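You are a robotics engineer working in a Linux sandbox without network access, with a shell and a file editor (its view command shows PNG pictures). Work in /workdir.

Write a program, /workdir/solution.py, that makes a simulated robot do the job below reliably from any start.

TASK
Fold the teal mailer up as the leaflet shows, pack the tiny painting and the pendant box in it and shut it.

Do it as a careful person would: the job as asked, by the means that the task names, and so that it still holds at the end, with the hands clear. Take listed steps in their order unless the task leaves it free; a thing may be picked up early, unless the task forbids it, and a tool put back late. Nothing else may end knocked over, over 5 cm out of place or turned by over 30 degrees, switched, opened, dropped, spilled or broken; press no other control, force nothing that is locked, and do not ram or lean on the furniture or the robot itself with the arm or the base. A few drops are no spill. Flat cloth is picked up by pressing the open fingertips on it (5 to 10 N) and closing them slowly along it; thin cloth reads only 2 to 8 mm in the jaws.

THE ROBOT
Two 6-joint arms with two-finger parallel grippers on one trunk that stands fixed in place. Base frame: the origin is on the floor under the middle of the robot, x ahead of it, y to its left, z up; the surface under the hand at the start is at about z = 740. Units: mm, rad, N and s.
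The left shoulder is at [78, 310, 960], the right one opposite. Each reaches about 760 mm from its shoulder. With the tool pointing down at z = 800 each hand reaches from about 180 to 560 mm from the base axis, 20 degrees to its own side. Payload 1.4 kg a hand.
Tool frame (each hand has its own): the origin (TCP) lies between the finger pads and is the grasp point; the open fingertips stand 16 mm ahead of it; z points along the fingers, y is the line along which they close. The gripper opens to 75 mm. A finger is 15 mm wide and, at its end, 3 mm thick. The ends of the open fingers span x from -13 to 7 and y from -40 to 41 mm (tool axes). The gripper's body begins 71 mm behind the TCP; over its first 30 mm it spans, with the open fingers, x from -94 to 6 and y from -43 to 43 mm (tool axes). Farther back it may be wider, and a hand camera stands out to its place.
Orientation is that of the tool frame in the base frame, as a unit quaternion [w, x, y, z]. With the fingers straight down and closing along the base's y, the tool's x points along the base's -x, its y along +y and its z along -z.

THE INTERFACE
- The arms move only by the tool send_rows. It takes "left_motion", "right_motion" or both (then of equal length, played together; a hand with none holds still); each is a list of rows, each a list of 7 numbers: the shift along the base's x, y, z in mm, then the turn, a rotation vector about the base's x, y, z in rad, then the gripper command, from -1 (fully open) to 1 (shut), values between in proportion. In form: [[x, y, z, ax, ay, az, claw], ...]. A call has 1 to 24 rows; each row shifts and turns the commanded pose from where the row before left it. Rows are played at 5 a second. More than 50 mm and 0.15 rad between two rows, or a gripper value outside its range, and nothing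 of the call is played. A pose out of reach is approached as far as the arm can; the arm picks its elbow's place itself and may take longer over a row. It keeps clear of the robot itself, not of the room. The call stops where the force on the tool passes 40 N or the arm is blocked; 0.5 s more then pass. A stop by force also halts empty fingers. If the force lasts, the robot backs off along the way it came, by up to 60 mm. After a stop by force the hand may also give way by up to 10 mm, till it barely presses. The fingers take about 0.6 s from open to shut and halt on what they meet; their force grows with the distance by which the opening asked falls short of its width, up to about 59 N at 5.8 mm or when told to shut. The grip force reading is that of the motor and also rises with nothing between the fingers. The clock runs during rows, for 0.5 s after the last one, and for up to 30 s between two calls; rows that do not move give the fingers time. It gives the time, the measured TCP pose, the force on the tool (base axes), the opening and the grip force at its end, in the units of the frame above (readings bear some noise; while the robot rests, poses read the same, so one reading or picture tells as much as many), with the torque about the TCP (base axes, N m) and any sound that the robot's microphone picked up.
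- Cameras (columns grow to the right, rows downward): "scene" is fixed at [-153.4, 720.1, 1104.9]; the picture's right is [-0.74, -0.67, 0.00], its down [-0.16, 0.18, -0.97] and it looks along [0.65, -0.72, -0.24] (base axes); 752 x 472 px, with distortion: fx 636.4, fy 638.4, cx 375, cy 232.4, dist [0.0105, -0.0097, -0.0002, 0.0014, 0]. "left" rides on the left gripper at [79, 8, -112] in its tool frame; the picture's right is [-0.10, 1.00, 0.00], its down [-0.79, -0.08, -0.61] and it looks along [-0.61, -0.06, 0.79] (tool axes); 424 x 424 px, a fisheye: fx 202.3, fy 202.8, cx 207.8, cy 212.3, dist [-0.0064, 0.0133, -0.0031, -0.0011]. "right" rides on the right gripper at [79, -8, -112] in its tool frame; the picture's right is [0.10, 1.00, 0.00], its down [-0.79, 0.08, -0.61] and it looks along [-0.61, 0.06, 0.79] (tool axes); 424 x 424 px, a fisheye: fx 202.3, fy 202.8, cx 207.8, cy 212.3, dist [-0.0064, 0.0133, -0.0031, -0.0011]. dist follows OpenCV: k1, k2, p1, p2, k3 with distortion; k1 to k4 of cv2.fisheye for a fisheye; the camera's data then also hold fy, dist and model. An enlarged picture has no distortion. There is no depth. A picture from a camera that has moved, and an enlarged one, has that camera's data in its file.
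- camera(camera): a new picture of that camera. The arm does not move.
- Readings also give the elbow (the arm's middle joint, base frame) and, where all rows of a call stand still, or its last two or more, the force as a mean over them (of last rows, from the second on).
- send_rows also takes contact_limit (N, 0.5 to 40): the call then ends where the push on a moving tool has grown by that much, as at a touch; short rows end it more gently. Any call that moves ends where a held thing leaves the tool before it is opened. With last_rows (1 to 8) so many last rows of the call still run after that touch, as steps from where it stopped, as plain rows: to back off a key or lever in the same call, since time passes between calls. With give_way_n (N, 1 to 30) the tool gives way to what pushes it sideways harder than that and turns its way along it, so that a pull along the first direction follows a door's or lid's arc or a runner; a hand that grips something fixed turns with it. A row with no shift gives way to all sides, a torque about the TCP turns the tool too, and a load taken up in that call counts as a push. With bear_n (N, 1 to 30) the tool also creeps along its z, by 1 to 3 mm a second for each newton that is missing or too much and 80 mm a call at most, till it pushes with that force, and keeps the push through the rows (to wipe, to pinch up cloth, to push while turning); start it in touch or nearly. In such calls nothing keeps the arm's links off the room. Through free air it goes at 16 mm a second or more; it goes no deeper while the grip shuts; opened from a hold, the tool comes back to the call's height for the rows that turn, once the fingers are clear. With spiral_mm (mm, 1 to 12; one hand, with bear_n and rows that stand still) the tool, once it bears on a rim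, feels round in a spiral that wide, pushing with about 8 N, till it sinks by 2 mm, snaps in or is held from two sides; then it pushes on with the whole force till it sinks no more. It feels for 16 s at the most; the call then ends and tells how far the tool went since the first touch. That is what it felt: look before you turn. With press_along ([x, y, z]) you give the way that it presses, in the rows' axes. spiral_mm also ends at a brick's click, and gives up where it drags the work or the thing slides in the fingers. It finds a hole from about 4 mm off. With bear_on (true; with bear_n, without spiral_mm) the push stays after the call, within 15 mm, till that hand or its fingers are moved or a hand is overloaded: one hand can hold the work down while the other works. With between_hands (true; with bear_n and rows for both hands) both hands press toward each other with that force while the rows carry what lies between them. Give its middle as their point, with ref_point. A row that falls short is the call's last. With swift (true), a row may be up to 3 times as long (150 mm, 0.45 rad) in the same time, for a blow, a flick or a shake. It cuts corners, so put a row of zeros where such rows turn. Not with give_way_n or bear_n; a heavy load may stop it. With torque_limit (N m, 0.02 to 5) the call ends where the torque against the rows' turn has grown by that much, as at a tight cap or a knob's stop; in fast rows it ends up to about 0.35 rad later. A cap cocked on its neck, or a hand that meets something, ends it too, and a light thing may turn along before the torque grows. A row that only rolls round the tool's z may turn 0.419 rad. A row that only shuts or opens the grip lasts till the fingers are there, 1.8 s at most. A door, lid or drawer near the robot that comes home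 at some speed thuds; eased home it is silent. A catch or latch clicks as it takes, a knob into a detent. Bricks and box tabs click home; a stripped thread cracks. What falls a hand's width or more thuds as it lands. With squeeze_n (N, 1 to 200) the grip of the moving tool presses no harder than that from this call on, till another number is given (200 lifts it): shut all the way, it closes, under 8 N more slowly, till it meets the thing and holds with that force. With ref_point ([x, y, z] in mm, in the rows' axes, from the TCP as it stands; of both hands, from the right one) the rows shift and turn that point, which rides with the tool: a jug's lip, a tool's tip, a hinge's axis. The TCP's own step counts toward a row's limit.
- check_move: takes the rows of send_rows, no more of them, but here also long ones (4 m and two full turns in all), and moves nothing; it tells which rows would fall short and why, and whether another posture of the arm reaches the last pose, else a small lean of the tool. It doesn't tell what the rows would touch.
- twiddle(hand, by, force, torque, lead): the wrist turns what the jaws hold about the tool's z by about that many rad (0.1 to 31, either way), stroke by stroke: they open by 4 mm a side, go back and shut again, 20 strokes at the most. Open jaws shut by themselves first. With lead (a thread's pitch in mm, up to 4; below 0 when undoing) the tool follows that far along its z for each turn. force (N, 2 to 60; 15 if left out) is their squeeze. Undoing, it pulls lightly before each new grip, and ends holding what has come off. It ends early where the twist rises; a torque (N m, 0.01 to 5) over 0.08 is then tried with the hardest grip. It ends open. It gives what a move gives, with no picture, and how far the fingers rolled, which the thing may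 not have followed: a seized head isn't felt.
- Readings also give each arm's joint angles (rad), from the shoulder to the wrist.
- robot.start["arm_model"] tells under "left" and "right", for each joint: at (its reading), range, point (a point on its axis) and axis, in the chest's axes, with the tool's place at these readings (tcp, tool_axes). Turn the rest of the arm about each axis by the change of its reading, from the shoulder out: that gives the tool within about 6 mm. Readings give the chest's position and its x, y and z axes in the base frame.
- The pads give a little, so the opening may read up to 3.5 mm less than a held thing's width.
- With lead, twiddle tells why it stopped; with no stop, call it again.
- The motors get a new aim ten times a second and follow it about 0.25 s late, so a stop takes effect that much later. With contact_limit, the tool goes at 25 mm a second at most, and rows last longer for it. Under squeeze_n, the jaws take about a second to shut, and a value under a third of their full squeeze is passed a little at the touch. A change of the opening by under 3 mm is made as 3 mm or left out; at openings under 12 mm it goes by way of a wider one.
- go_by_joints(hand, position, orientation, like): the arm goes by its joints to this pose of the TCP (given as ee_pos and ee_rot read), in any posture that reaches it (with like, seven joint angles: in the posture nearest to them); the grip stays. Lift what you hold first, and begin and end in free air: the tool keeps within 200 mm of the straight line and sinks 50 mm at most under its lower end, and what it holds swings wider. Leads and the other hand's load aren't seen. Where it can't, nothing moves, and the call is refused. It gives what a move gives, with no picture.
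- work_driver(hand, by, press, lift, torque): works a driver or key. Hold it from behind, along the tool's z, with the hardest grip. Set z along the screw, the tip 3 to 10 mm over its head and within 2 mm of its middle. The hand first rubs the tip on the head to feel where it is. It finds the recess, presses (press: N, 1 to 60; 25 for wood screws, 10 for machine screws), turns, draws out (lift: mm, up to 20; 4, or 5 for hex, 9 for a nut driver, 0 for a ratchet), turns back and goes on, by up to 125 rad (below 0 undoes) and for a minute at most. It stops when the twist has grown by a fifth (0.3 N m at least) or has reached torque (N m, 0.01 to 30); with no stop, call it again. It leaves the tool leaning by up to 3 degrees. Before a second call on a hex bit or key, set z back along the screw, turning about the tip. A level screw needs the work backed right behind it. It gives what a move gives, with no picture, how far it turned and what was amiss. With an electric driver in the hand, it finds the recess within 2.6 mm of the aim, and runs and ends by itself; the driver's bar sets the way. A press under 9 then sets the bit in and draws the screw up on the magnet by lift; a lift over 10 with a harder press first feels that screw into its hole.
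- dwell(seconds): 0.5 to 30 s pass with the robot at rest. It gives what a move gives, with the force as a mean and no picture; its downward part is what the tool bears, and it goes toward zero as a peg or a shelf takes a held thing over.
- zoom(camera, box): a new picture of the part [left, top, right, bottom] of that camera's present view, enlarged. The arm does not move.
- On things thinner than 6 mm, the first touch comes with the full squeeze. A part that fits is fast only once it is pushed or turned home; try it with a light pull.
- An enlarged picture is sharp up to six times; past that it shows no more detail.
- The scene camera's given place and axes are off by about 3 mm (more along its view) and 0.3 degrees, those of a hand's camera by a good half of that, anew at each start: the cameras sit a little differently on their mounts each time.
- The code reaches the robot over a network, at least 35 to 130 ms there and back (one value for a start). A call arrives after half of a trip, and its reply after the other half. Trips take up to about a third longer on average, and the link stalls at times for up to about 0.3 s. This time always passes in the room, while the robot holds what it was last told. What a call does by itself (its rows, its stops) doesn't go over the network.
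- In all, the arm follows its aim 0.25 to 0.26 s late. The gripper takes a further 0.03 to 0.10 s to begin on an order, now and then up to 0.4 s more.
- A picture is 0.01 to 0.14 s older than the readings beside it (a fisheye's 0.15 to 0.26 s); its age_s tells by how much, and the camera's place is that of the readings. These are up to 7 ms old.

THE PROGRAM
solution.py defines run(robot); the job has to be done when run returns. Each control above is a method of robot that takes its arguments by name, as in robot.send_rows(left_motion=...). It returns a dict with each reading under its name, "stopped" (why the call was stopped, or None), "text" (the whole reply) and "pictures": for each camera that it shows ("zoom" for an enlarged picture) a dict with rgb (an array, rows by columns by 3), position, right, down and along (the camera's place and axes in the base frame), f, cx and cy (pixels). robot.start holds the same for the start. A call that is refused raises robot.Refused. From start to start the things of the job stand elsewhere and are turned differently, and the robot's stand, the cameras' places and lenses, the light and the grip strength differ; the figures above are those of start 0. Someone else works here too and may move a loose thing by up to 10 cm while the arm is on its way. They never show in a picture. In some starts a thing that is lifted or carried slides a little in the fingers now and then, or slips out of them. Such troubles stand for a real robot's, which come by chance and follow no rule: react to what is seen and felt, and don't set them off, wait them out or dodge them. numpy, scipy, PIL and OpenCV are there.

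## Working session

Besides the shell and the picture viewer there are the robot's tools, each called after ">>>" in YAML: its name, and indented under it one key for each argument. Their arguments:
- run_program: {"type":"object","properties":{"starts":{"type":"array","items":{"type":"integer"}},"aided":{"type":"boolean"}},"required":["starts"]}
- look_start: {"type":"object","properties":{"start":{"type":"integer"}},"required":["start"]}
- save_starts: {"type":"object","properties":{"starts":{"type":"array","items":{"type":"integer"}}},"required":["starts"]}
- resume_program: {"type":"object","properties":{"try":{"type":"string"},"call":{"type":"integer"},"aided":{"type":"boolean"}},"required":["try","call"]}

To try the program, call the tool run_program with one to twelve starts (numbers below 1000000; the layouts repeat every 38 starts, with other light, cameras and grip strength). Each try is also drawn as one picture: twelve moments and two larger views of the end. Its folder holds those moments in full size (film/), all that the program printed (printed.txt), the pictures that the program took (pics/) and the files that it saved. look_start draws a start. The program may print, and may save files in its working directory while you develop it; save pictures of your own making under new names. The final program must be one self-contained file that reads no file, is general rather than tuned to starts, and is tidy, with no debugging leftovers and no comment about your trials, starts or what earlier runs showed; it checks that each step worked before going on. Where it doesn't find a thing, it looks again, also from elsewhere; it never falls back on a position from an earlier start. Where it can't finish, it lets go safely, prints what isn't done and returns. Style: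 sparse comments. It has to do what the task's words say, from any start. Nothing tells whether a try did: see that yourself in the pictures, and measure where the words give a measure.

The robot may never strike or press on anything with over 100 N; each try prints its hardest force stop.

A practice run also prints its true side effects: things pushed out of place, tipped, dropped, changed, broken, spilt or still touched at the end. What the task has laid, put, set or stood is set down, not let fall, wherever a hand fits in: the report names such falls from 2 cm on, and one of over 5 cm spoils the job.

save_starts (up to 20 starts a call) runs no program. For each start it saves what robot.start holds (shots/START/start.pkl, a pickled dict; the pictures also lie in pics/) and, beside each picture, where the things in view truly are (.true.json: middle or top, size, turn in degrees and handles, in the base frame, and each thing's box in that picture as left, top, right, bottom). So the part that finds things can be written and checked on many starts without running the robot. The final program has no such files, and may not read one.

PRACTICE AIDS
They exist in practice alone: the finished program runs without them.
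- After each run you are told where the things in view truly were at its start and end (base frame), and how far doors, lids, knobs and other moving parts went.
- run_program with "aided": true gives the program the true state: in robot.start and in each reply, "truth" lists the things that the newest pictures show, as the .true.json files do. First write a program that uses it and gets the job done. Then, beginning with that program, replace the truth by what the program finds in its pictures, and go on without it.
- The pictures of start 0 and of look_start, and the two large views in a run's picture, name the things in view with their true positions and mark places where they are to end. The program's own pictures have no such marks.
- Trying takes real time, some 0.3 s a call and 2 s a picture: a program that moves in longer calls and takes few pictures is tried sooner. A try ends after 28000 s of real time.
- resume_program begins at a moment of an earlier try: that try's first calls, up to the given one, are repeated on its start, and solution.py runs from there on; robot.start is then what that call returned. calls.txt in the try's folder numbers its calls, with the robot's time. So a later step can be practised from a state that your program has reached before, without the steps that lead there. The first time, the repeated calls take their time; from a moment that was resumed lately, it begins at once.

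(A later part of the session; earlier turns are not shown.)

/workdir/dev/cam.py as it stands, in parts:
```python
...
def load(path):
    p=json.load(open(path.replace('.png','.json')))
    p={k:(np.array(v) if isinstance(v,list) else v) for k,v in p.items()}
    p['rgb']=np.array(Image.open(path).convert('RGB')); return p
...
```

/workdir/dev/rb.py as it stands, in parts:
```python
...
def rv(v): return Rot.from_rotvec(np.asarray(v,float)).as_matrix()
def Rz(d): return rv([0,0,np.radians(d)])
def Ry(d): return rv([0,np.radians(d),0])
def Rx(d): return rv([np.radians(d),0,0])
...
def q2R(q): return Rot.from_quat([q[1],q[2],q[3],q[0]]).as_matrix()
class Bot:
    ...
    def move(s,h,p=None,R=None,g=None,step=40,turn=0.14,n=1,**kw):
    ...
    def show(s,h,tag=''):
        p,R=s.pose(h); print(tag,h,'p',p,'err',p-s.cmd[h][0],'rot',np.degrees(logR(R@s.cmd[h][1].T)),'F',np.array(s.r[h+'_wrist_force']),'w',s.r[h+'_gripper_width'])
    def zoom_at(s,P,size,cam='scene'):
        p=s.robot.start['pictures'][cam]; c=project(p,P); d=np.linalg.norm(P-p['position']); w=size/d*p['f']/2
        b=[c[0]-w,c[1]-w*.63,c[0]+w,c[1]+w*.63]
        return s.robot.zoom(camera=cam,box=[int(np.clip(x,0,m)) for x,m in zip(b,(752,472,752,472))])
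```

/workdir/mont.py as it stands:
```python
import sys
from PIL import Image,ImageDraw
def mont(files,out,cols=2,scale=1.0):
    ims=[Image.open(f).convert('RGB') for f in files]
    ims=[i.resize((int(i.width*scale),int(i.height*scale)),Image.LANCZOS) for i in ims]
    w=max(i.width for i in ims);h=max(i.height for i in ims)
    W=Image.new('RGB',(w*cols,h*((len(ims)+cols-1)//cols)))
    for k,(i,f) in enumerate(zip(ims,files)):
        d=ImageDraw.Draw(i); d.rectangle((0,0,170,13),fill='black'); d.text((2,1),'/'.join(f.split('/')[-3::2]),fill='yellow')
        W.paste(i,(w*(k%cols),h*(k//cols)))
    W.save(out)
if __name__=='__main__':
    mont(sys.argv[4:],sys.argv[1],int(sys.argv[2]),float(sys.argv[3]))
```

View /workdir/v/a.png

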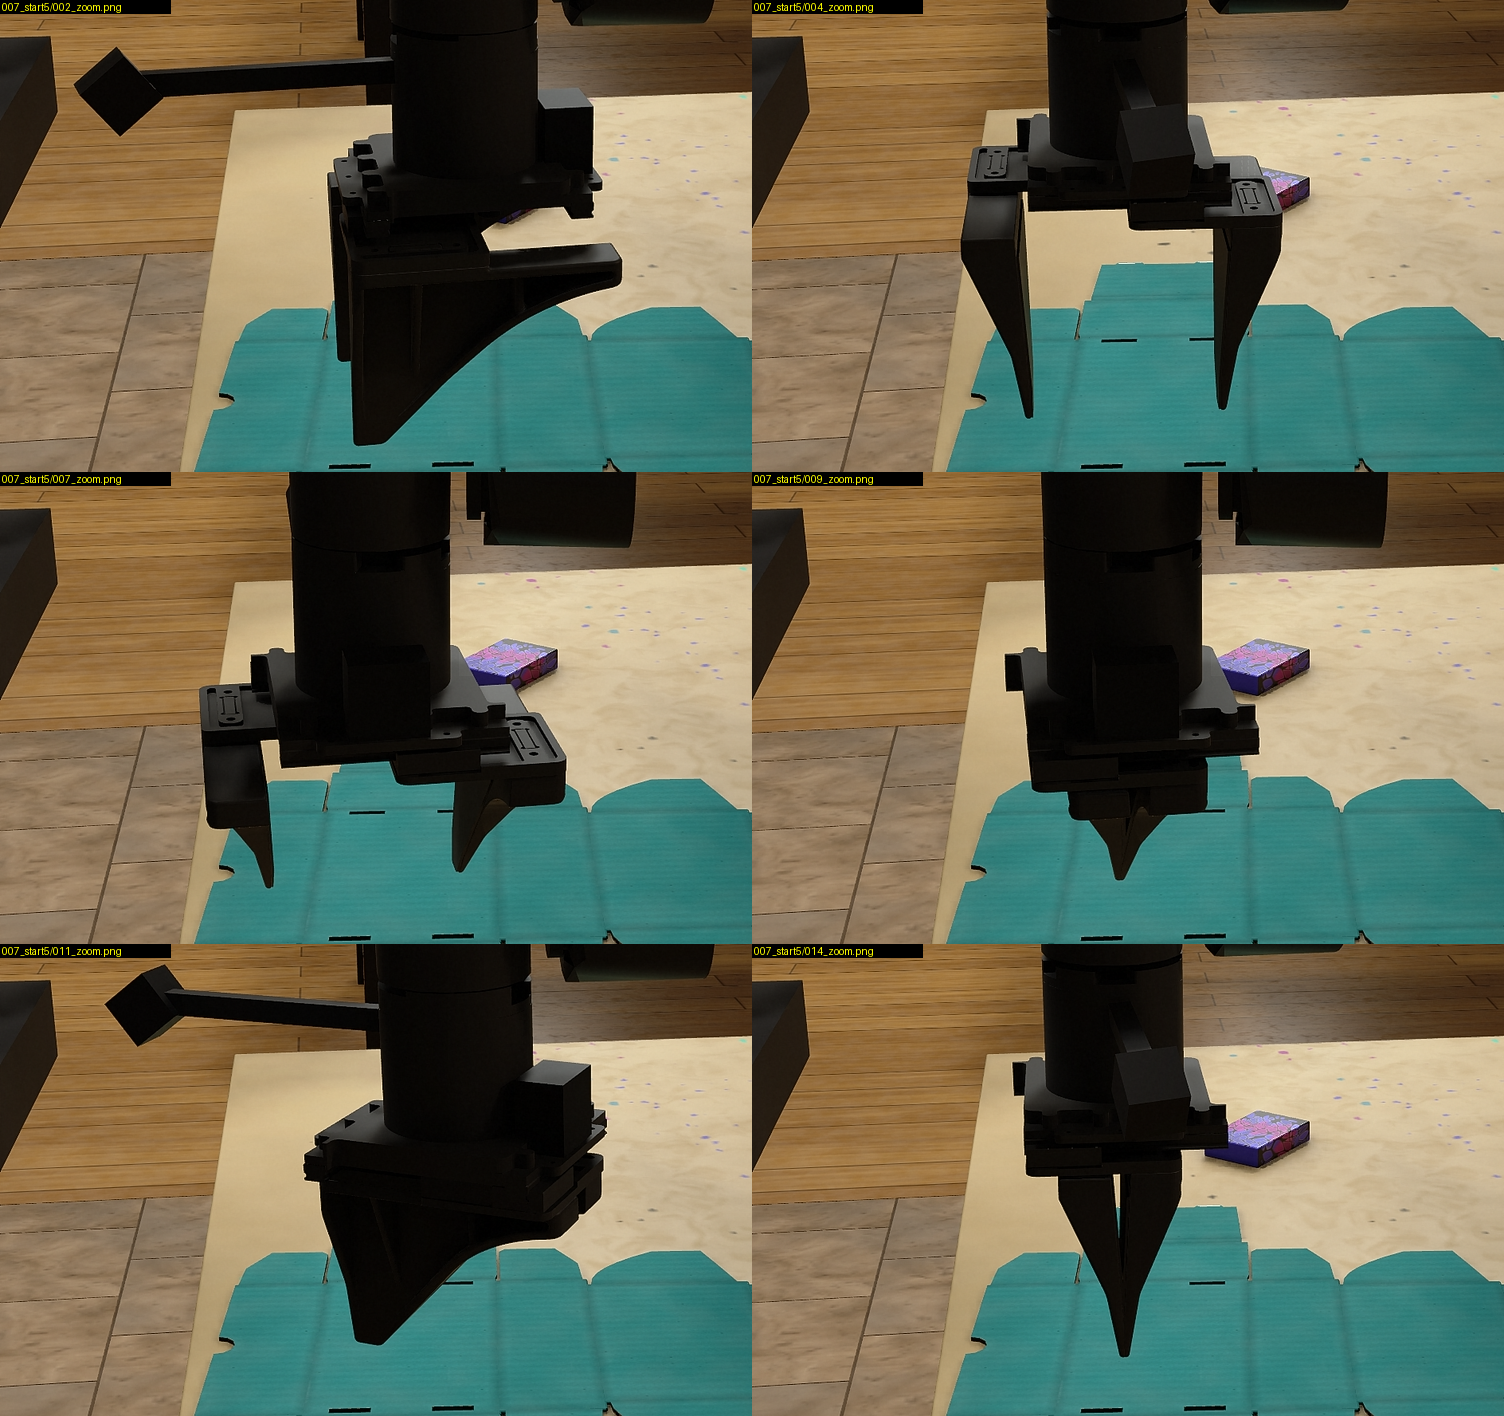

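```bash
cd /workdir; cat > t.py <<'E'
import sys; sys.path.insert(0,'dev')
from rb import *
np.set_printoptions(precision=3)
# bring each start's model to the zero posture
for s in (0,1,5,9):
  d=pickle.load(open(f'shots/{s}/start.pkl','rb'))
  for h in('left','right'):
    m=d['arm_model'][h]; q=np.array(m['at']); P=np.array(m['point']); A=np.array(m['axis'])
    q0=np.array([0,0,0,np.pi/2,np.pi/2,np.pi/2,0])
    R=np.eye(3); t=np.zeros(3); out=[]
    for i in range(7):
        if i==2: continue
        out.append((R@P[i]+t,R@A[i]))
        Ri=rv(A[i]/np.linalg.norm(A[i])*(q0[i]-q[i])); t=t+R@(P[i]-Ri@P[i]); R=R@Ri
    if s in(0,5):
        for o in out: print(o[0],o[1])
    print(s,h,'tcp',R@m['tcp']+t,(R@np.array(m['tool_axes']).T).round(3).tolist(),d['chest position'])
E
python3 t.py
```

```text
[ 60.  300.  -40.9] [ 0.  0. -1.]
[ 80.008 299.989  -0.   ] [0. 1. 0.]
[ 80.029 299.929 263.972] [ 0.  1. -0.]
[324.996 299.998 323.98 ] [ 0.  1. -0.]
[364.52  299.957 249.971] [ 1. -0. -0.]
[325.001 299.993 214.67 ] [ 0. -0.  1.]
0 left tcp [281.004 300.008  83.697] [[-1.0, 0.0, -0.0], [0.0, 1.0, 0.0], [0.0, 0.0, -1.0]] [0.1, -0.1, 959.9]
[  60.  -300.   -40.9] [0. 0. 1.]
[  79.958 -299.952    0.   ] [0. 1. 0.]
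[  80.014 -299.92   263.989] [0. 1. 0.]
[ 324.991 -299.994  324.049] [0. 1. 0.]
[ 364.421 -299.978  249.974] [-1. -0.  0.]
[ 324.945 -299.96   214.744] [-0.  0. -1.]
0 right tcp [ 280.971 -300.044   83.765] [[-1.0, -0.0, -0.0], [-0.0, 1.0, 0.0], [0.0, 0.0, -1.0]] [0.1, -0.1, 959.9]
1 left tcp [280.951 300.02   83.736] [[-1.0, -0.0, -0.0], [0.0, 1.0, 0.0], [0.0, 0.0, -1.0]] [0.1, -0.1, 960.0]
1 right tcp [ 281.012 -300.023   83.692] [[-1.0, -0.0, 0.0], [-0.0, 1.0, 0.0], [-0.0, 0.0, -1.0]] [0.1, -0.1, 960.0]
[ 60.  300.  -40.9] [ 0.  0. -1.]
[ 79.998 300.033  -0.   ] [-0.  1.  0.]
[ 79.972 299.959 263.965] [-0.  1.  0.]
[325.027 299.948 323.965] [-0.  1. -0.]
[364.548 300.022 249.996] [1. 0. 0.]
[325.058 300.007 214.665] [-0. -0.  1.]
5 left tcp [281.064 300.001  83.725] [[-1.0, -0.0, 0.0], [-0.0, 1.0, 0.0], [-0.0, -0.0, -1.0]] [-0.2, 0.2, 959.9]
[  60.  -300.   -40.9] [0. 0. 1.]
[  80.034 -299.977    0.   ] [0. 1. 0.]
[  79.952 -299.996  263.954] [ 0.  1. -0.]
[ 324.943 -299.955  324.044] [0. 1. 0.]
[ 364.523 -299.984  250.047] [-1.  0. -0.]
[ 324.994 -299.965  214.74 ] [ 0. -0. -1.]
5 right tcp [ 281.008 -300.016   83.691] [[-1.0, 0.0, 0.0], [-0.0, 1.0, -0.0], [-0.0, -0.0, -1.0]] [-0.2, 0.2, 959.9]
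9 left tcp [281.036 300.018  83.712] [[-1.0, 0.0, -0.0], [0.0, 1.0, -0.0], [0.0, -0.0, -1.0]] [0.0, 0.3, 960.0]
9 right tcp [ 281.063 -299.961   83.696] [[-1.0, -0.0, -0.0], [-0.0, 1.0, -0.0], [0.0, -0.0, -1.0]] [0.0, 0.3, 960.0]
```

```bash
cd /workdir; cat > dev/kin.py <<'E'
import numpy as np
LIM=np.array([[-2.583,3.019],[-1.536,2.059],[0.035,3.054],[-1.536,1.536],[0.035,3.107],[-2.059,2.059]])
SIDE={'left':1.,'right':-1.}
def rx(a): c,s=np.cos(a),np.sin(a); return np.array([[1,0,0],[0,c,-s],[0,s,c]])
def ry(a): c,s=np.cos(a),np.sin(a); return np.array([[c,0,s],[0,1,0],[-s,0,c]])
def rz(a): c,s=np.cos(a),np.sin(a); return np.array([[c,-s,0],[s,c,0],[0,0,1]])
DOWN=np.diag([-1.,1,-1])
def chain(h,q):
    s=SIDE[h]; R=rz(-s*q[0]); sh=np.array([60,300*s,960.])+R@[20,0,0]
    R=R@ry(q[1]); el=sh+R@[0,0,264]
    R=R@ry(q[2]-np.pi/2); w4=el+R@[245,0,60]
    R4=R@ry(q[3]-np.pi/2); W=w4+R4@[0,0,-74]
    R=R4@rx(s*(q[4]-np.pi/2))@rz(s*q[5])@DOWN
    return sh,el,w4,W,R4,W+R@[44,0,166.3],R
def fk(h,q): return chain(h,q)[-2:]
def ik(h,p,R):
    """joint angles and the smallest margin to a limit (rad; negative: out of reach)"""
    s=SIDE[h]; W=np.asarray(p,float)-R@[44,0,166.3]-[60,300*s,960]
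    a=np.arctan2(W[1],W[0]); M=rz(-a)@R@DOWN; z=M[:,2]
    roll=-np.arcsin(np.clip(z[1],-1,1)); pitch=np.arctan2(z[0],z[2])
    N=(ry(pitch)@rx(roll)).T@M; spin=np.arctan2(N[1,0],N[0,0])
    x=np.hypot(W[0],W[1])-20+74*np.sin(pitch); zz=W[2]+74*np.cos(pitch)
    L1,L2=264.,np.hypot(245,60); d=np.hypot(x,zz); c=(d*d-L1*L1-L2*L2)/(2*L1*L2)
    e=np.arccos(np.clip(c,-1,1)); q2=np.arctan2(x,zz)-np.arctan2(L2*np.sin(e),L1+L2*np.cos(e))
    q3=e+np.arctan2(60,245); q=np.array([-s*a,q2,q3,pitch+np.pi-q2-q3,np.pi/2+s*roll,s*spin])
    m=min(np.min(q-LIM[:,0]),np.min(LIM[:,1]-q),(L1+L2-d)/100)
    return q,m
def joints(r,h): return np.delete(np.array(r[h+'_joint angles'],float),2)
E
cat > t.py <<'E'
import sys; sys.path.insert(0,'dev')
from rb import *; import kin
np.set_printoptions(precision=3)
for s in (0,1,5):
  d=pickle.load(open(f'shots/{s}/start.pkl','rb'))
  for h in('left','right'):
    q=kin.joints(d,h); print(kin.fk(h,q)[0]-d[h+'_ee_pos'],kin.ik(h,d[h+'_ee_pos'],q2R(d[h+'_ee_rot']))[0]-q)
q=np.array([.3,.5,1.2,.7,1.1,.9])
for h in('left','right'): print(kin.ik(h,*kin.fk(h,q)))
E
python3 t.py
cat >> dev/rb.py <<'E'
def angles(r):
    return {t['name'][12:]:t['now'] for t in r.get('truth',[]) if 'now' in t}
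def mailer(r):
    for t in r.get('truth',[]):
        if t['name']=='teal mailer': return t['centre'],t['yaw'],t['tilt']
E
cat > solution.py <<'E'
import sys; sys.path.insert(0,'/workdir/dev')
from rb import *
def run(robot):
    b=Bot(robot)
    c,yaw,_=mailer(robot.start); B=Rz(yaw); c=np.array([c[0],c[1],740.])
    W=lambda u,v,z: c+B@[u,v,z]
    def look(tag):
        r=b.zoom_at(W(100,0,30),400); print(tag,mailer(r),{k:v for k,v in angles(r).items() if abs(v)>0.5})
    h='left'
    b.move(h,W(-30,0,150),Rx(-25)@DOWN,g=1); b.show(h)
    b.move(h,W(-30,0,40)); b.show(h)
    for z in range(30,-10,-4):
        b.move(h,W(-30,0,z),n=1); b.show(h,z)
    h='right'
    R=Rx(45)@DOWN
    b.move(h,W(240,0,150),R,g=1); b.show(h)
    b.move(h,W(240,0,40)); b.show(h)
    for z in range(24,3,-4):
        b.move(h,W(240,0,z),n=1); b.show(h,z)
    look('down')
    for u in range(235,195,-5):
        b.move(h,W(u,0,4),n=1); b.show(h,u)
        if u%10==0: look(u)
    for z in (10,20,40):
        b.move(h,W(200,0,z),n=2); b.show(h,z); look(z)
E
```

```text
[-0.414 -0.03  -0.066] [ 0.001  0.002 -0.003  0.002  0.     0.001]
[0.194 0.284 0.018] [-0.001  0.001 -0.001  0.001 -0.001 -0.001]
[ 0.187  0.039 -0.183] [-0.     0.    -0.001  0.002 -0.001  0.001]
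[ 0.113 -0.034 -0.017] [ 0.    -0.     0.001 -0.    -0.     0.   ]
[0.043 0.592 0.303] [ 0.002  0.001  0.001  0.001 -0.     0.001]
[ 0.091  0.056 -0.23 ] [-0.    -0.002  0.001 -0.001 -0.    -0.001]
(array([0.3, 0.5, 1.2, 0.7, 1.1, 0.9]), np.float64(0.5828516672901014))
(array([0.3, 0.5, 1.2, 0.7, 1.1, 0.9]), np.float64(0.5828516672901014))
```

>>> run_program:
  starts: [5]
  aided: true

```text
start 5: the program ran to its end; ended at 29 s after 39 calls; force stops 0; side effects: post box is still touched; picture: runs/008_start5/film.png
truly, at the start (base frame, mm): teal mailer middle [424.0, -20.0, 741.0], turned -95.0 degrees; tiny painting middle [520.0, 312.0, 748.0], turned -130.0 degrees; teal mailer inside top [428.0, -20.0, 743.0], turned -95.0 degrees; pendant box middle [666.0, -204.0, 749.0], turned -121.0 degrees; teal mailer right inner wall middle [408.0, -202.0, 741.0], turned to 0.0 degrees (shut 90.0, open 0.0); teal mailer right wall top middle [411.0, -170.0, 741.0], turned to 0.0 degrees (shut 90.0, open 0.0); teal mailer left inner wall middle [440.0, 162.0, 741.0], turned to 0.0 degrees (shut 90.0, open 0.0); teal mailer right front ear middle [333.0, -121.0, 741.0], turned to -0.0 degrees (shut 90.0, open 0.0); teal mailer right outer wall middle [414.0, -137.0, 741.0], turned to -0.0 degrees (shut 90.0, open 0.0); teal mailer left wall top middle [437.0, 130.0, 741.0], turned to 0.0 degrees (shut 90.0, open 0.0); teal mailer left front ear middle [352.0, 96.0, 741.0], turned to -0.0 degrees (shut 90.0, open 0.0)
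truly, at the end (base frame, mm): teal mailer middle [425.0, -18.0, 741.0], turned -95.0 degrees; tiny painting middle [520.0, 312.0, 748.0], turned -130.0 degrees; teal mailer inside top [429.0, -19.0, 743.0], turned -95.0 degrees; pendant box middle [666.0, -204.0, 749.0], turned -121.0 degrees; teal mailer right inner wall middle [408.0, -201.0, 742.0], turned to 0.1 degrees (shut 90.0, open 0.0); teal mailer right wall top middle [411.0, -169.0, 742.0], turned to -0.1 degrees (shut 90.0, open 0.0); teal mailer back wall middle [508.0, -26.0, 741.0], turned to -0.0 degrees (shut 90.0, open 0.0); teal mailer left outer wall middle [436.0, 99.0, 742.0], turned to 0.0 degrees (shut 90.0, open 0.0); teal mailer right outer wall middle [414.0, -136.0, 742.0], turned to 0.0 degrees (shut 90.0, open 0.0); teal mailer front wall middle [342.0, -11.0, 742.0], turned to 0.0 degrees (shut 90.0, open 0.0); teal mailer left back ear middle [517.0, 82.0, 742.0], turned to 0.0 degrees (shut 90.0, open 0.0); teal mailer left front ear middle [353.0, 97.0, 742.0], turned to 0.0 degrees (shut 90.0, open 0.0); teal mailer left wall top middle [439.0, 132.0, 742.0], turned to -0.0 degrees (shut 90.0, open 0.0); teal mailer right front ear middle [333.0, -119.0, 742.0], turned to 0.0 degrees (shut 90.0, open 0.0); teal mailer right back ear middle [497.0, -134.0, 742.0], turned to 0.0 degrees (shut 90.0, open 0.0); teal mailer left inner wall middle [441.0, 164.0, 742.0], turned to -0.0 degrees (shut 90.0, open 0.0)
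truly, parts that move: teal mailer right inner wall turns from 90 (shut) to 0 (open) degrees: 0 at the start, 0 to 0.1 on the way, 0.1 at the end; teal mailer right wall top turns from 90 (shut) to 0 (open) degrees: 0 at the start, -0.1 to 0 on the way, -0.1 at the end; teal mailer left inner wall turns from 90 (shut) to 0 (open) degrees: 0 at the start, 0 to 0 on the way, -0 at the end; teal mailer right front ear turns from 90 (shut) to 0 (open) degrees: -0 at the start, -0 to -0 on the way, 0 at the end; teal mailer right outer wall turns from 90 (shut) to 0 (open) degrees: -0 at the start, -0 to -0 on the way, 0 at the end; teal mailer left wall top turns from 90 (shut) to 0 (open) degrees: 0 at the start, 0 to 0 on the way, -0 at the end; teal mailer left front ear turns from 90 (shut) to 0 (open) degrees: -0 at the start, -0 to -0 on the way, 0 at the end; teal mailer left outer wall turns from 90 (shut) to 0 (open) degrees: -0 at the start, -0 to -0 on the way, 0 at the end
[-1.2  2.1  4.3] w 0.0
-2 left p [431.9   8.2 760.5] err [ 5.3 -1.7 22.5] rot [-0.5 -1.  -0.2] F [-0.6  1.6  5.4] w 0.0
-6 left p [431.8   8.2 760.2] err [ 5.2 -1.7 26.2] rot [-0.9 -0.8 -0.3] F [-1.4  2.7  7.2] w 0.0
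 right p [ 394.6 -266.4  888.6] err [-8.5 -7.3 -1.4] rot [-2.   1.1  1.1] F [-2.5  1.4 -0.7] w 0.0
 right p [ 402.8 -264.   785.6] err [-0.3 -4.9  5.6] rot [-0.6  0.4  0.4] F [0.2 0.1 1.1] w 0.0
24 right p [ 406.1 -264.6  768.7] err [ 3.  -5.5  4.7] rot [-0.8 -0.5  0.3] F [-0.5 -1.   1. ] w 0.0
20 right p [ 408.4 -265.2  766.4] err [ 5.3 -6.1  6.4] rot [-1.  -1.2  0.2] F [ 0.2 -0.2  1.7] w 0.0
16 right p [ 406.9 -264.7  761.3] err [ 3.8 -5.6  5.3] rot [-1.  -0.7  0.3] F [-0.9 -0.6  1.8] w 0.0
12 right p [ 407.9 -264.8  758.2] err [ 4.8 -5.7  6.2] rot [-1.  -1.1  0.3] F [-0.4 -0.2  0.6] w 0.0
8 right p [ 407.7 -264.7  755.3] err [ 4.6 -5.6  7.3] rot [-1.  -1.   0.3] F [ 0.9 -2.5  3.7] w 0.0
4 right p [ 408.  -264.6  755. ] err [ 4.9 -5.5 11. ] rot [-1.  -1.1  0.2] F [-1.2 -1.5  4.6] w 0.0
down ([424.0, -21.0, 741.0], -95.0, 0) {}
235 right p [ 408.7 -263.7  754.7] err [ 5.2 -9.6 10.7] rot [-1.  -0.7 -0.3] F [ 0.1 -3.1  4.1] w 0.0
230 right p [ 409.  -262.7  754.8] err [  5.  -13.6  10.8] rot [-1.  -0.4 -0.9] F [ 0.  -3.9  4.3] w 0.0
230 ([424.0, -21.0, 741.0], -95.0, 0) {}
225 right p [ 409.7 -260.   754.6] err [  5.3 -15.9  10.6] rot [-0.7  0.1 -1.6] F [ 2.1 -8.6  7.6] w 0.0
220 right p [ 410.2 -256.5  754.6] err [  5.4 -17.3  10.6] rot [-0.6  0.2 -1.9] F [ 1.1 -9.8  9.8] w 0.0
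220 ([424.0, -21.0, 741.0], -95.0, 0) {}
215 right p [ 411.1 -251.5  754.7] err [  5.8 -17.3  10.7] rot [-0.6 -0.1 -1.9] F [ 1.8 -7.6  6.9] w 0.0
210 right p [ 412.1 -246.9  754.7] err [  6.4 -17.7  10.7] rot [-0.4 -0.1 -1.9] F [ 2.  -8.4  8.9] w 0.0
210 ([424.0, -21.0, 741.0], -95.0, 0) {}
205 right p [ 412.8 -242.9  754.7] err [  6.7 -18.7  10.7] rot [-0.4 -0.2 -1.9] F [  1.9 -10.    7.8] w 0.0
200 right p [ 413.  -240.6  754.7] err [  6.4 -21.4  10.7] rot [-0.4 -0.  -2.4] F [  1.2 -10.1   8.3] w 0.0
200 ([425.0, -19.0, 741.0], -95.0, 0) {}
10 right p [ 413.1 -239.2  755.1] err [  6.5 -20.    5.1] rot [-0.8 -0.3 -2.2] F [  1.3 -10.2   5.8] w 0.0
10 ([425.0, -18.0, 741.0], -95.0, 0) {}
20 right p [ 412.4 -239.3  756. ] err [  5.8 -20.1  -4. ] rot [-2.2 -0.6 -1.5] F [ 2.5 -9.2  2.6] w 0.0
20 ([425.0, -18.0, 741.0], -95.0, 0) {}
40 right p [ 407.4 -222.   768.9] err [  0.8  -2.8 -11.1] rot [-1.  -0.   0.6] F [ 2.3 -1.2 -0.5] w 0.0
40 ([425.0, -18.0, 741.0], -95.0, 0) {}
```

```bash
cd /workdir; d=$(ls -d runs/* | tail -1); head -12 $d/printed.txt; python3 mont.py v/a.png 2 0.8 $(ls $d/pics/*zoom.png | sed -n '1p;4p;6p;8p')
```

```text
 left p [424.7  15.2 891.9] err [-1.9  5.3  1.9] rot [ 0.8 -0.8 -0.6] F [-3.   0.6 -0.5] w 0.0
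 left p [423.9  13.1 786.5] err [-2.7  3.2  6.5] rot [ 0.9  0.4 -0.3] F [ 1.2 -0.7  0.6] w 0.0
30 left p [431.    9.8 779.9] err [ 4.4 -0.1  9.9] rot [ 0.  -1.2 -0.3] F [-0.1 -0.2  1.3] w 0.0
26 left p [431.5   9.2 777.1] err [ 4.9 -0.7 11.1] rot [ 0.  -1.4 -0.3] F [0.4 0.1 0.8] w 0.0
22 left p [432.4   9.4 772.6] err [ 5.8 -0.5 10.6] rot [-0.1 -1.3 -0.2] F [0.5 1.1 1.3] w 0.0
18 left p [432.4   9.2 768.7] err [ 5.8 -0.7 10.7] rot [-0.1 -1.3 -0.2] F [ 0.9 -0.2  1.8] w 0.0
14 left p [431.9   9.7 764.2] err [ 5.3 -0.2 10.2] rot [ 0.  -1.2 -0.2] F [0.4 0.3 1.4] w 0.0
10 left p [432.    9.2 761.6] err [ 5.4 -0.7 11.6] rot [ 0.  -1.2 -0.2] F [-0.9  1.5  1.9] w 0.0
6 left p [432.2   9.4 761.2] err [ 5.6 -0.5 15.2] rot [-0.1 -1.2 -0.2] F [-1.6  2.   3.7] w 0.0
2 left p [432.    8.2 760.9] err [ 5.4 -1.7 18.9] rot [-0.3 -1.2 -0.3] F [-1.2  2.1  4.3] w 0.0
-2 left p [431.9   8.2 760.5] err [ 5.3 -1.7 22.5] rot [-0.5 -1.  -0.2] F [-0.6  1.6  5.4] w 0.0
-6 left p [431.8   8.2 760.2] err [ 5.2 -1.7 26.2] rot [-0.9 -0.8 -0.3] F [-1.4  2.7  7.2] w 0.0
```

View /workdir/v/a.png

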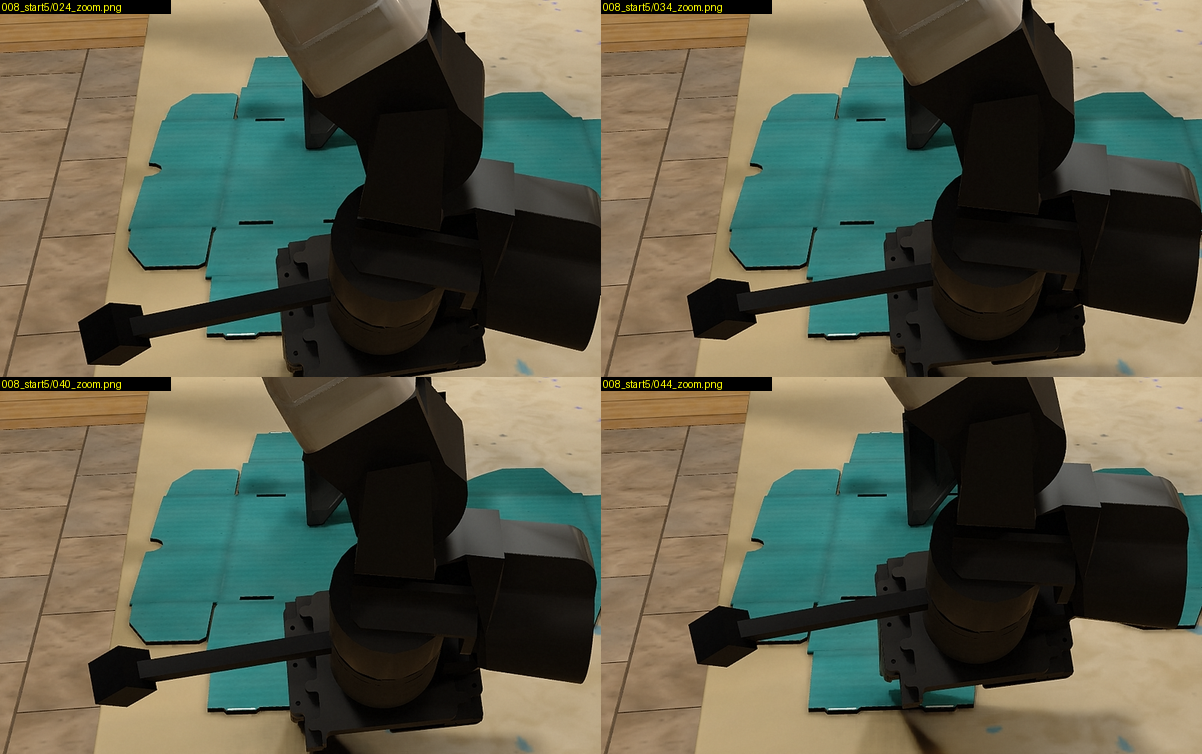

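```bash
cd /workdir; cat > solution.py <<'E'
import sys; sys.path.insert(0,'/workdir/dev')
from rb import *; import kin
def run(robot):
    b=Bot(robot); rng=np.random.default_rng(1); log=[]
    c,yaw,_=mailer(robot.start)
    for h,s in(('right',-1),('left',1)):
        b.move('left' if s<0 else 'right',[300,-s*400,950],DOWN)
        n=0
        while n<14:
            p=np.array([rng.uniform(330,520),s*rng.uniform(-30,220),rng.uniform(800,900)])
            R=Rz(rng.uniform(-60,90)*-s)@Rx(rng.uniform(-40,40))@Ry(rng.uniform(-30,15))@DOWN
            if kin.ik(h,p,R)[1]<0.2 or (p+R@[79,8,-112])[0]<240: continue
            n+=1
            b.move(h,[p[0],p[1],900],R)
            b.move(h,p,R); log.append((h,'go',b.cmd[h],b.r))
            b.move(h,n=3); log.append((h,'wait',b.cmd[h],b.r))
            r=robot.camera(camera=h); log.append((h,'pic',b.cmd[h],b.r))
            for k in range(3):
                q=kin.ik(h,*b.cmd[h])[0]+rng.normal(0,0.03,6)
                b.move(h,*kin.fk(h,q),n=2); log.append((h,'small',b.cmd[h],b.r))
            b.move(h,[p[0],p[1],900],R)
    pickle.dump(log,open('log.pkl','wb'))
E
```

```text
(no output)
```

>>> run_program:
  starts: [5,3]
  aided: true

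```text
start 5: the program ran to its end; ended at 233 s after 226 calls; force stops 0; side effects: none; picture: runs/009_start5/film.png
truly, at the start (base frame, mm): teal mailer middle [424.0, -20.0, 741.0], turned -95.0 degrees; tiny painting middle [520.0, 312.0, 748.0], turned -130.0 degrees; teal mailer inside top [428.0, -20.0, 743.0], turned -95.0 degrees; pendant box middle [666.0, -204.0, 749.0], turned -121.0 degrees; teal mailer right inner wall middle [408.0, -202.0, 741.0], turned to 0.0 degrees (shut 90.0, open 0.0); teal mailer right wall top middle [411.0, -170.0, 741.0], turned to 0.0 degrees (shut 90.0, open 0.0); teal mailer left inner wall middle [440.0, 162.0, 741.0], turned to 0.0 degrees (shut 90.0, open 0.0); teal mailer right front ear middle [333.0, -121.0, 741.0], turned to -0.0 degrees (shut 90.0, open 0.0); teal mailer right outer wall middle [414.0, -137.0, 741.0], turned to -0.0 degrees (shut 90.0, open 0.0); teal mailer left wall top middle [437.0, 130.0, 741.0], turned to 0.0 degrees (shut 90.0, open 0.0); teal mailer left front ear middle [352.0, 96.0, 741.0], turned to -0.0 degrees (shut 90.0, open 0.0)
truly, at the end (base frame, mm): teal mailer middle [424.0, -20.0, 741.0], turned -95.0 degrees; tiny painting middle [520.0, 312.0, 748.0], turned -130.0 degrees; teal mailer inside top [428.0, -20.0, 743.0], turned -95.0 degrees; pendant box middle [666.0, -204.0, 749.0], turned -121.0 degrees; teal mailer back wall middle [507.0, -27.0, 741.0], turned to -0.0 degrees (shut 90.0, open 0.0); teal mailer front wall middle [341.0, -13.0, 741.0], turned to 0.0 degrees (shut 90.0, open 0.0); teal mailer left outer wall middle [435.0, 98.0, 741.0], turned to -0.0 degrees (shut 90.0, open 0.0); teal mailer right outer wall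 middle [414.0, -137.0, 741.0], turned to -0.0 degrees (shut 90.0, open 0.0); teal mailer left back ear middle [516.0, 81.0, 741.0], turned to 0.0 degrees (shut 90.0, open 0.0); teal mailer left front ear middle [352.0, 96.0, 741.0], turned to -0.0 degrees (shut 90.0, open 0.0); teal mailer right back ear middle [496.0, -135.0, 741.0], turned to 0.0 degrees (shut 90.0, open 0.0); teal mailer right front ear middle [333.0, -121.0, 741.0], turned to -0.0 degrees (shut 90.0, open 0.0); teal mailer left wall top middle [437.0, 130.0, 741.0], turned to 0.0 degrees (shut 90.0, open 0.0); teal mailer right wall top middle [411.0, -170.0, 741.0], turned to 0.0 degrees (shut 90.0, open 0.0); teal mailer lid middle [589.0, -35.0, 741.0], turned to -0.0 degrees (shut 90.0, open 0.0); teal mailer left inner wall middle [440.0, 162.0, 741.0], turned to 0.0 degrees (shut 90.0, open 0.0)
truly, parts that move: teal mailer right inner wall turns from 90 (shut) to 0 (open) degrees: 0 at the start, 0 to 0 on the way, 0 at the end; teal mailer right wall top turns from 90 (shut) to 0 (open) degrees: 0 at the start, 0 to 0 on the way, 0 at the end; teal mailer left inner wall turns from 90 (shut) to 0 (open) degrees: 0 at the start, 0 to 0 on the way, 0 at the end; teal mailer right front ear turns from 90 (shut) to 0 (open) degrees: -0 at the start, -0 to -0 on the way, -0 at the end; teal mailer right outer wall turns from 90 (shut) to 0 (open) degrees: -0 at the start, -0 to -0 on the way, -0 at the end; teal mailer left wall top turns from 90 (shut) to 0 (open) degrees: 0 at the start, 0 to 0 on the way, 0 at the end; teal mailer left front ear turns from 90 (shut) to 0 (open) degrees: -0 at the start, -0 to -0 on the way, -0 at the end; teal mailer left outer wall turns from 90 (shut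) to 0 (open) degrees: -0 at the start, -0 to -0 on the way, -0 at the end

start 3: the program ran to its end; ended at 250 s after 226 calls; force stops 0; side effects: none; picture: runs/009_start3/film.png
truly, at the start (base frame, mm): teal mailer middle [418.0, -116.0, 741.0], turned -83.0 degrees; tiny painting middle [629.0, 156.0, 748.0], turned 89.0 degrees; teal mailer inside top [422.0, -115.0, 743.0], turned -83.0 degrees; pendant box middle [468.0, -449.0, 749.0], turned 163.0 degrees; teal mailer right front ear middle [349.0, -233.0, 741.0], turned to -0.0 degrees (shut 90.0, open 0.0); teal mailer right inner wall middle [439.0, -298.0, 741.0], turned to 0.0 degrees (shut 90.0, open 0.0); teal mailer right wall top middle [436.0, -266.0, 741.0], turned to 0.0 degrees (shut 90.0, open 0.0); teal mailer right outer wall middle [432.0, -233.0, 741.0], turned to -0.0 degrees (shut 90.0, open 0.0); teal mailer front wall middle [336.0, -125.0, 741.0], turned to 0.0 degrees (shut 90.0, open 0.0); teal mailer right back ear middle [512.0, -214.0, 741.0], turned to 0.0 degrees (shut 90.0, open 0.0); teal mailer back wall middle [501.0, -106.0, 741.0], turned to -0.0 degrees (shut 90.0, open 0.0); teal mailer left front ear middle [324.0, -17.0, 741.0], turned to -0.0 degrees (shut 90.0, open 0.0); teal mailer right lid wing middle [594.0, -195.0, 741.0], turned to 0.0 degrees (shut 90.0, open 0.0); teal mailer left outer wall middle [405.0, 2.0, 741.0], turned to -0.0 degrees (shut 90.0, open 0.0); teal mailer lid middle [583.0, -97.0, 741.0], turned to -0.0 degrees (shut 90.0, open 0.0); teal mailer left wall top middle [401.0, 34.0, 741.0], turned to 0.0 degrees (shut 90.0, open 0.0)
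truly, at the end (base frame, mm): teal mailer middle [418.0, -116.0, 741.0], turned -83.0 degrees; tiny painting middle [629.0, 156.0, 748.0], turned 89.0 degrees; teal mailer inside top [422.0, -115.0, 743.0], turned -83.0 degrees; pendant box middle [468.0, -449.0, 749.0], turned 163.0 degrees; teal mailer left outer wall middle [405.0, 2.0, 741.0], turned to -0.0 degrees (shut 90.0, open 0.0); teal mailer left wall top middle [401.0, 34.0, 741.0], turned to 0.0 degrees (shut 90.0, open 0.0); teal mailer left back ear middle [487.0, 2.0, 741.0], turned to 0.0 degrees (shut 90.0, open 0.0); teal mailer left inner wall middle [397.0, 66.0, 741.0], turned to 0.0 degrees (shut 90.0, open 0.0); teal mailer left front ear middle [324.0, -17.0, 741.0], turned to -0.0 degrees (shut 90.0, open 0.0); teal mailer back wall middle [501.0, -106.0, 741.0], turned to -0.0 degrees (shut 90.0, open 0.0); teal mailer front wall middle [336.0, -125.0, 741.0], turned to 0.0 degrees (shut 90.0, open 0.0); teal mailer left lid wing middle [572.0, 1.0, 741.0], turned to 0.0 degrees (shut 90.0, open 0.0); teal mailer lid middle [583.0, -97.0, 741.0], turned to -0.0 degrees (shut 90.0, open 0.0); teal mailer right inner wall middle [439.0, -298.0, 741.0], turned to 0.0 degrees (shut 90.0, open 0.0); teal mailer right back ear middle [512.0, -214.0, 741.0], turned to 0.0 degrees (shut 90.0, open 0.0); teal mailer right outer wall middle [432.0, -233.0, 741.0], turned to -0.0 degrees (shut 90.0, open 0.0)
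truly, parts that move: teal mailer right front ear turns from 90 (shut) to 0 (open) degrees: -0 at the start, -0 to -0 on the way, -0 at the end; teal mailer right inner wall turns from 90 (shut) to 0 (open) degrees: 0 at the start, 0 to 0 on the way, 0 at the end; teal mailer right wall top turns from 90 (shut) to 0 (open) degrees: 0 at the start, 0 to 0 on the way, 0 at the end; teal mailer right outer wall turns from 90 (shut) to 0 (open) degrees: -0 at the start, -0 to -0 on the way, -0 at the end; teal mailer front wall turns from 90 (shut) to 0 (open) degrees: 0 at the start, 0 to 0 on the way, 0 at the end; teal mailer right back ear turns from 90 (shut) to 0 (open) degrees: 0 at the start, 0 to 0 on the way, 0 at the end; teal mailer back wall turns from 90 (shut) to 0 (open) degrees: -0 at the start, -0 to -0 on the way, -0 at the end; teal mailer left front ear turns from 90 (shut) to 0 (open) degrees: -0 at the start, -0 to -0 on the way, -0 at the end
```

```bash
cd /workdir; ls -la --time-style=full-iso runs/*/log.pkl runs/009*/solution.py runs/010*/solution.py; cat > t.py <<'E'
import sys,glob; sys.path.insert(0,'dev')
from rb import *; import kin
np.set_printoptions(precision=2)
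log=pickle.load(open(sorted(glob.glob('runs/*/log.pkl'))[-2],'rb'))
prev=None
for h,tag,cmd,r in log[:36]:
    if tag=='pic': continue
    qc=kin.ik(h,*cmd)[0]; q=kin.joints(r,h)
    print(h,tag.ljust(5),np.degrees(qc-q),np.degrees(q-prev) if prev is not None else '',np.array(r[h+'_wrist_force'])); prev=q
E
python3 t.py
```

```text
-rw-r--r-- 1 agent agent 732317 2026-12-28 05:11:44.562746081 +0000 runs/009_start3/log.pkl
-rw-r--r-- 1 agent agent   1085 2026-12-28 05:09:20.970230295 +0000 runs/009_start3/solution.py
-rw-r--r-- 1 agent agent 730398 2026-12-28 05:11:33.910746081 +0000 runs/009_start5/log.pkl
-rw-r--r-- 1 agent agent   1085 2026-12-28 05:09:20.935068312 +0000 runs/009_start5/solution.py
right go    [ 0.31  0.6   0.18 -2.05 -0.46 -0.41]  [-0.7  0.3  1. ]
right wait  [ 0.31  0.6   0.18 -0.33 -0.46 -0.41] [ 0.    0.    0.   -1.72  0.    0.  ] [ 0.9 -0.1  1.1]
right small [-0.1   1.03  0.3   0.17 -0.41  0.41] [-0.52  0.57  0.52  0.    0.    0.11] [-0.2 -0.1  2. ]
right small [-0.28  0.63 -0.42  0.46 -0.34  0.02] [-1.09  0.11 -0.11  0.74  0.   -0.11] [-2.2 -1.  -0.2]
right small [-0.25  0.19 -0.4  -0.08  0.79  0.72] [-1.38  0.    0.    0.06  1.09  1.03] [-1.1  0.1 -0.3]
right go    [ 0.3   0.26  0.86 -2.32 -0.79  0.65] [  7.28  -4.98  -1.03  15.53  -8.71 136.08] [-0.3 -0.6  0.9]
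right wait  [ 0.3   0.26  0.86 -0.88 -0.79  0.65] [ 0.    0.    0.   -1.43  0.    0.  ] [0.7 0.5 0.7]
right small [-0.3   0.14 -0.71 -0.77 -0.56  0.6 ] [-0.57  0.   -0.06 -0.29 -0.06  0.11] [-2.5  0.1  0.6]
right small [-0.48  0.87  0.82 -0.22 -1.05  0.54] [-0.69  0.29  0.    0.   -0.92  1.32] [-0.4  1.1  1.3]
right small [-0.54  1.07 -1.02  0.55 -0.8  -1.21] [-0.8   1.32  0.    0.8  -0.29 -0.4 ] [-3.  -0.9  0. ]
right go    [ 0.27  1.03  0.32 -1.89 -0.54 -0.54] [ 14.95  23.32 -43.83  14.5  -16.73 -78.04] [-0.7  0.1 -0.7]
right wait  [ 0.27  0.97  0.09 -0.57 -0.54 -0.54] [ 0.    0.06  0.23 -1.32  0.    0.  ] [ 1.5 -0.2 -0.2]
right small [-0.25  1.38  0.54 -1.06 -0.22  0.77] [-0.29  0.    0.86 -2.35  0.11  0.8 ] [-0.5 -0.2  0.8]
right small [-0.36 -0.13  0.8  -0.28  0.92  0.06] [-0.4   0.11  1.03 -0.34  0.4   0.11] [1.8 1.2 0.1]
right small [-0.21 -0.32 -0.25  0.31  0.68 -0.85] [-2.69  0.    0.29  0.74  0.57 -1.89] [ 0.1  0.6 -0.6]
right go    [-0.39  0.92  0.14 -1.97  0.62 -0.93] [ -6.07 -17.99  29.62  -2.52  11.34 -15.3 ] [-0.4  0.3  0.9]
right wait  [-0.39  0.92  0.14 -0.53  0.62 -0.81] [ 0.    0.    0.   -1.43  0.   -0.11] [ 0.  -0.8  0.4]
right small [ 0.35  0.71  0.31  0.76  0.82 -1.  ] [ 0.74  0.    0.97  0.8   0.46 -1.32] [ 0.3 -0.8  0.5]
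right small [-0.48  1.03  0.01 -0.37  0.66 -0.87] [-1.78  2.69  0.11 -0.06  0.4  -0.46] [-0.2 -0.2  1.5]
right small [ 0.47  0.97  0.15 -0.79  0.78 -1.05] [ 0.52  0.11 -0.11 -0.8   0.69 -1.6 ] [-0.7 -1.7  0.7]
right go    [-0.23  1.1  -0.05 -1.21  0.82  0.64] [ -6.53   1.89 -17.48   6.99  22.75  45.89] [-0.9  0.2  0.2]
right wait  [-0.23  0.99 -0.05 -0.29  0.77  0.64] [ 0.    0.11  0.   -0.92  0.06  0.  ] [ 0.2 -0.6  0.9]
right small [-0.28 -1.05  0.39 -0.65 -0.1   0.16] [-1.66 -0.11  0.57 -1.09  0.   -0.11] [1.6 0.7 0.8]
right small [ 0.34 -1.51  0.52 -0.55 -0.69 -0.39] [ 0.29 -0.23  0.34 -0.4  -0.86  0.  ] [2.9 0.4 0.5]
right small [-0.49 -1.33 -0.89 -1.05  0.95 -0.49] [-0.8  -0.17 -0.52 -1.38  0.86  0.  ] [-0.2  0.9 -1.2]
right go    [-0.14  0.91 -0.27 -2.27 -0.71 -0.51] [  0.29  -4.13  18.68 -16.1  -23.38 -56.89] [0.2 1.  0.3]
right wait  [-0.14  0.91 -0.27 -0.44 -0.71 -0.4 ] [ 0.    0.    0.   -1.83  0.   -0.11] [-0.5  0.1 -0.1]
right small [-0.24  1.02 -1.11 -0.94 -0.88 -0.67] [-1.89  1.32 -0.17 -1.32 -1.38 -0.4 ] [-2.2  1.1 -0.5]
right small [ 0.04 -0.88 -0.61 -0.95 -0.65  0.48] [ 2.52 -0.11 -0.23 -3.67 -0.23  0.4 ] [ 0.7 -1.  -1.8]
right small [-0.03 -1.39 -0.21  0.77  0.49  1.06] [-0.34 -0.57  0.   -0.52  0.    2.81] [ 1.2  0.4 -0.5]ls: cannot access 'runs/010*/solution.py': No such file or directory
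```

```bash
cd /workdir; python3 mont.py v/a.png 4 0.9 $(ls runs/009_start5/pics/*right.png | sed -n '2,5p') $(ls runs/009_start3/pics/*left.png | sed -n '2,5p')
```

```text
(no output)
```

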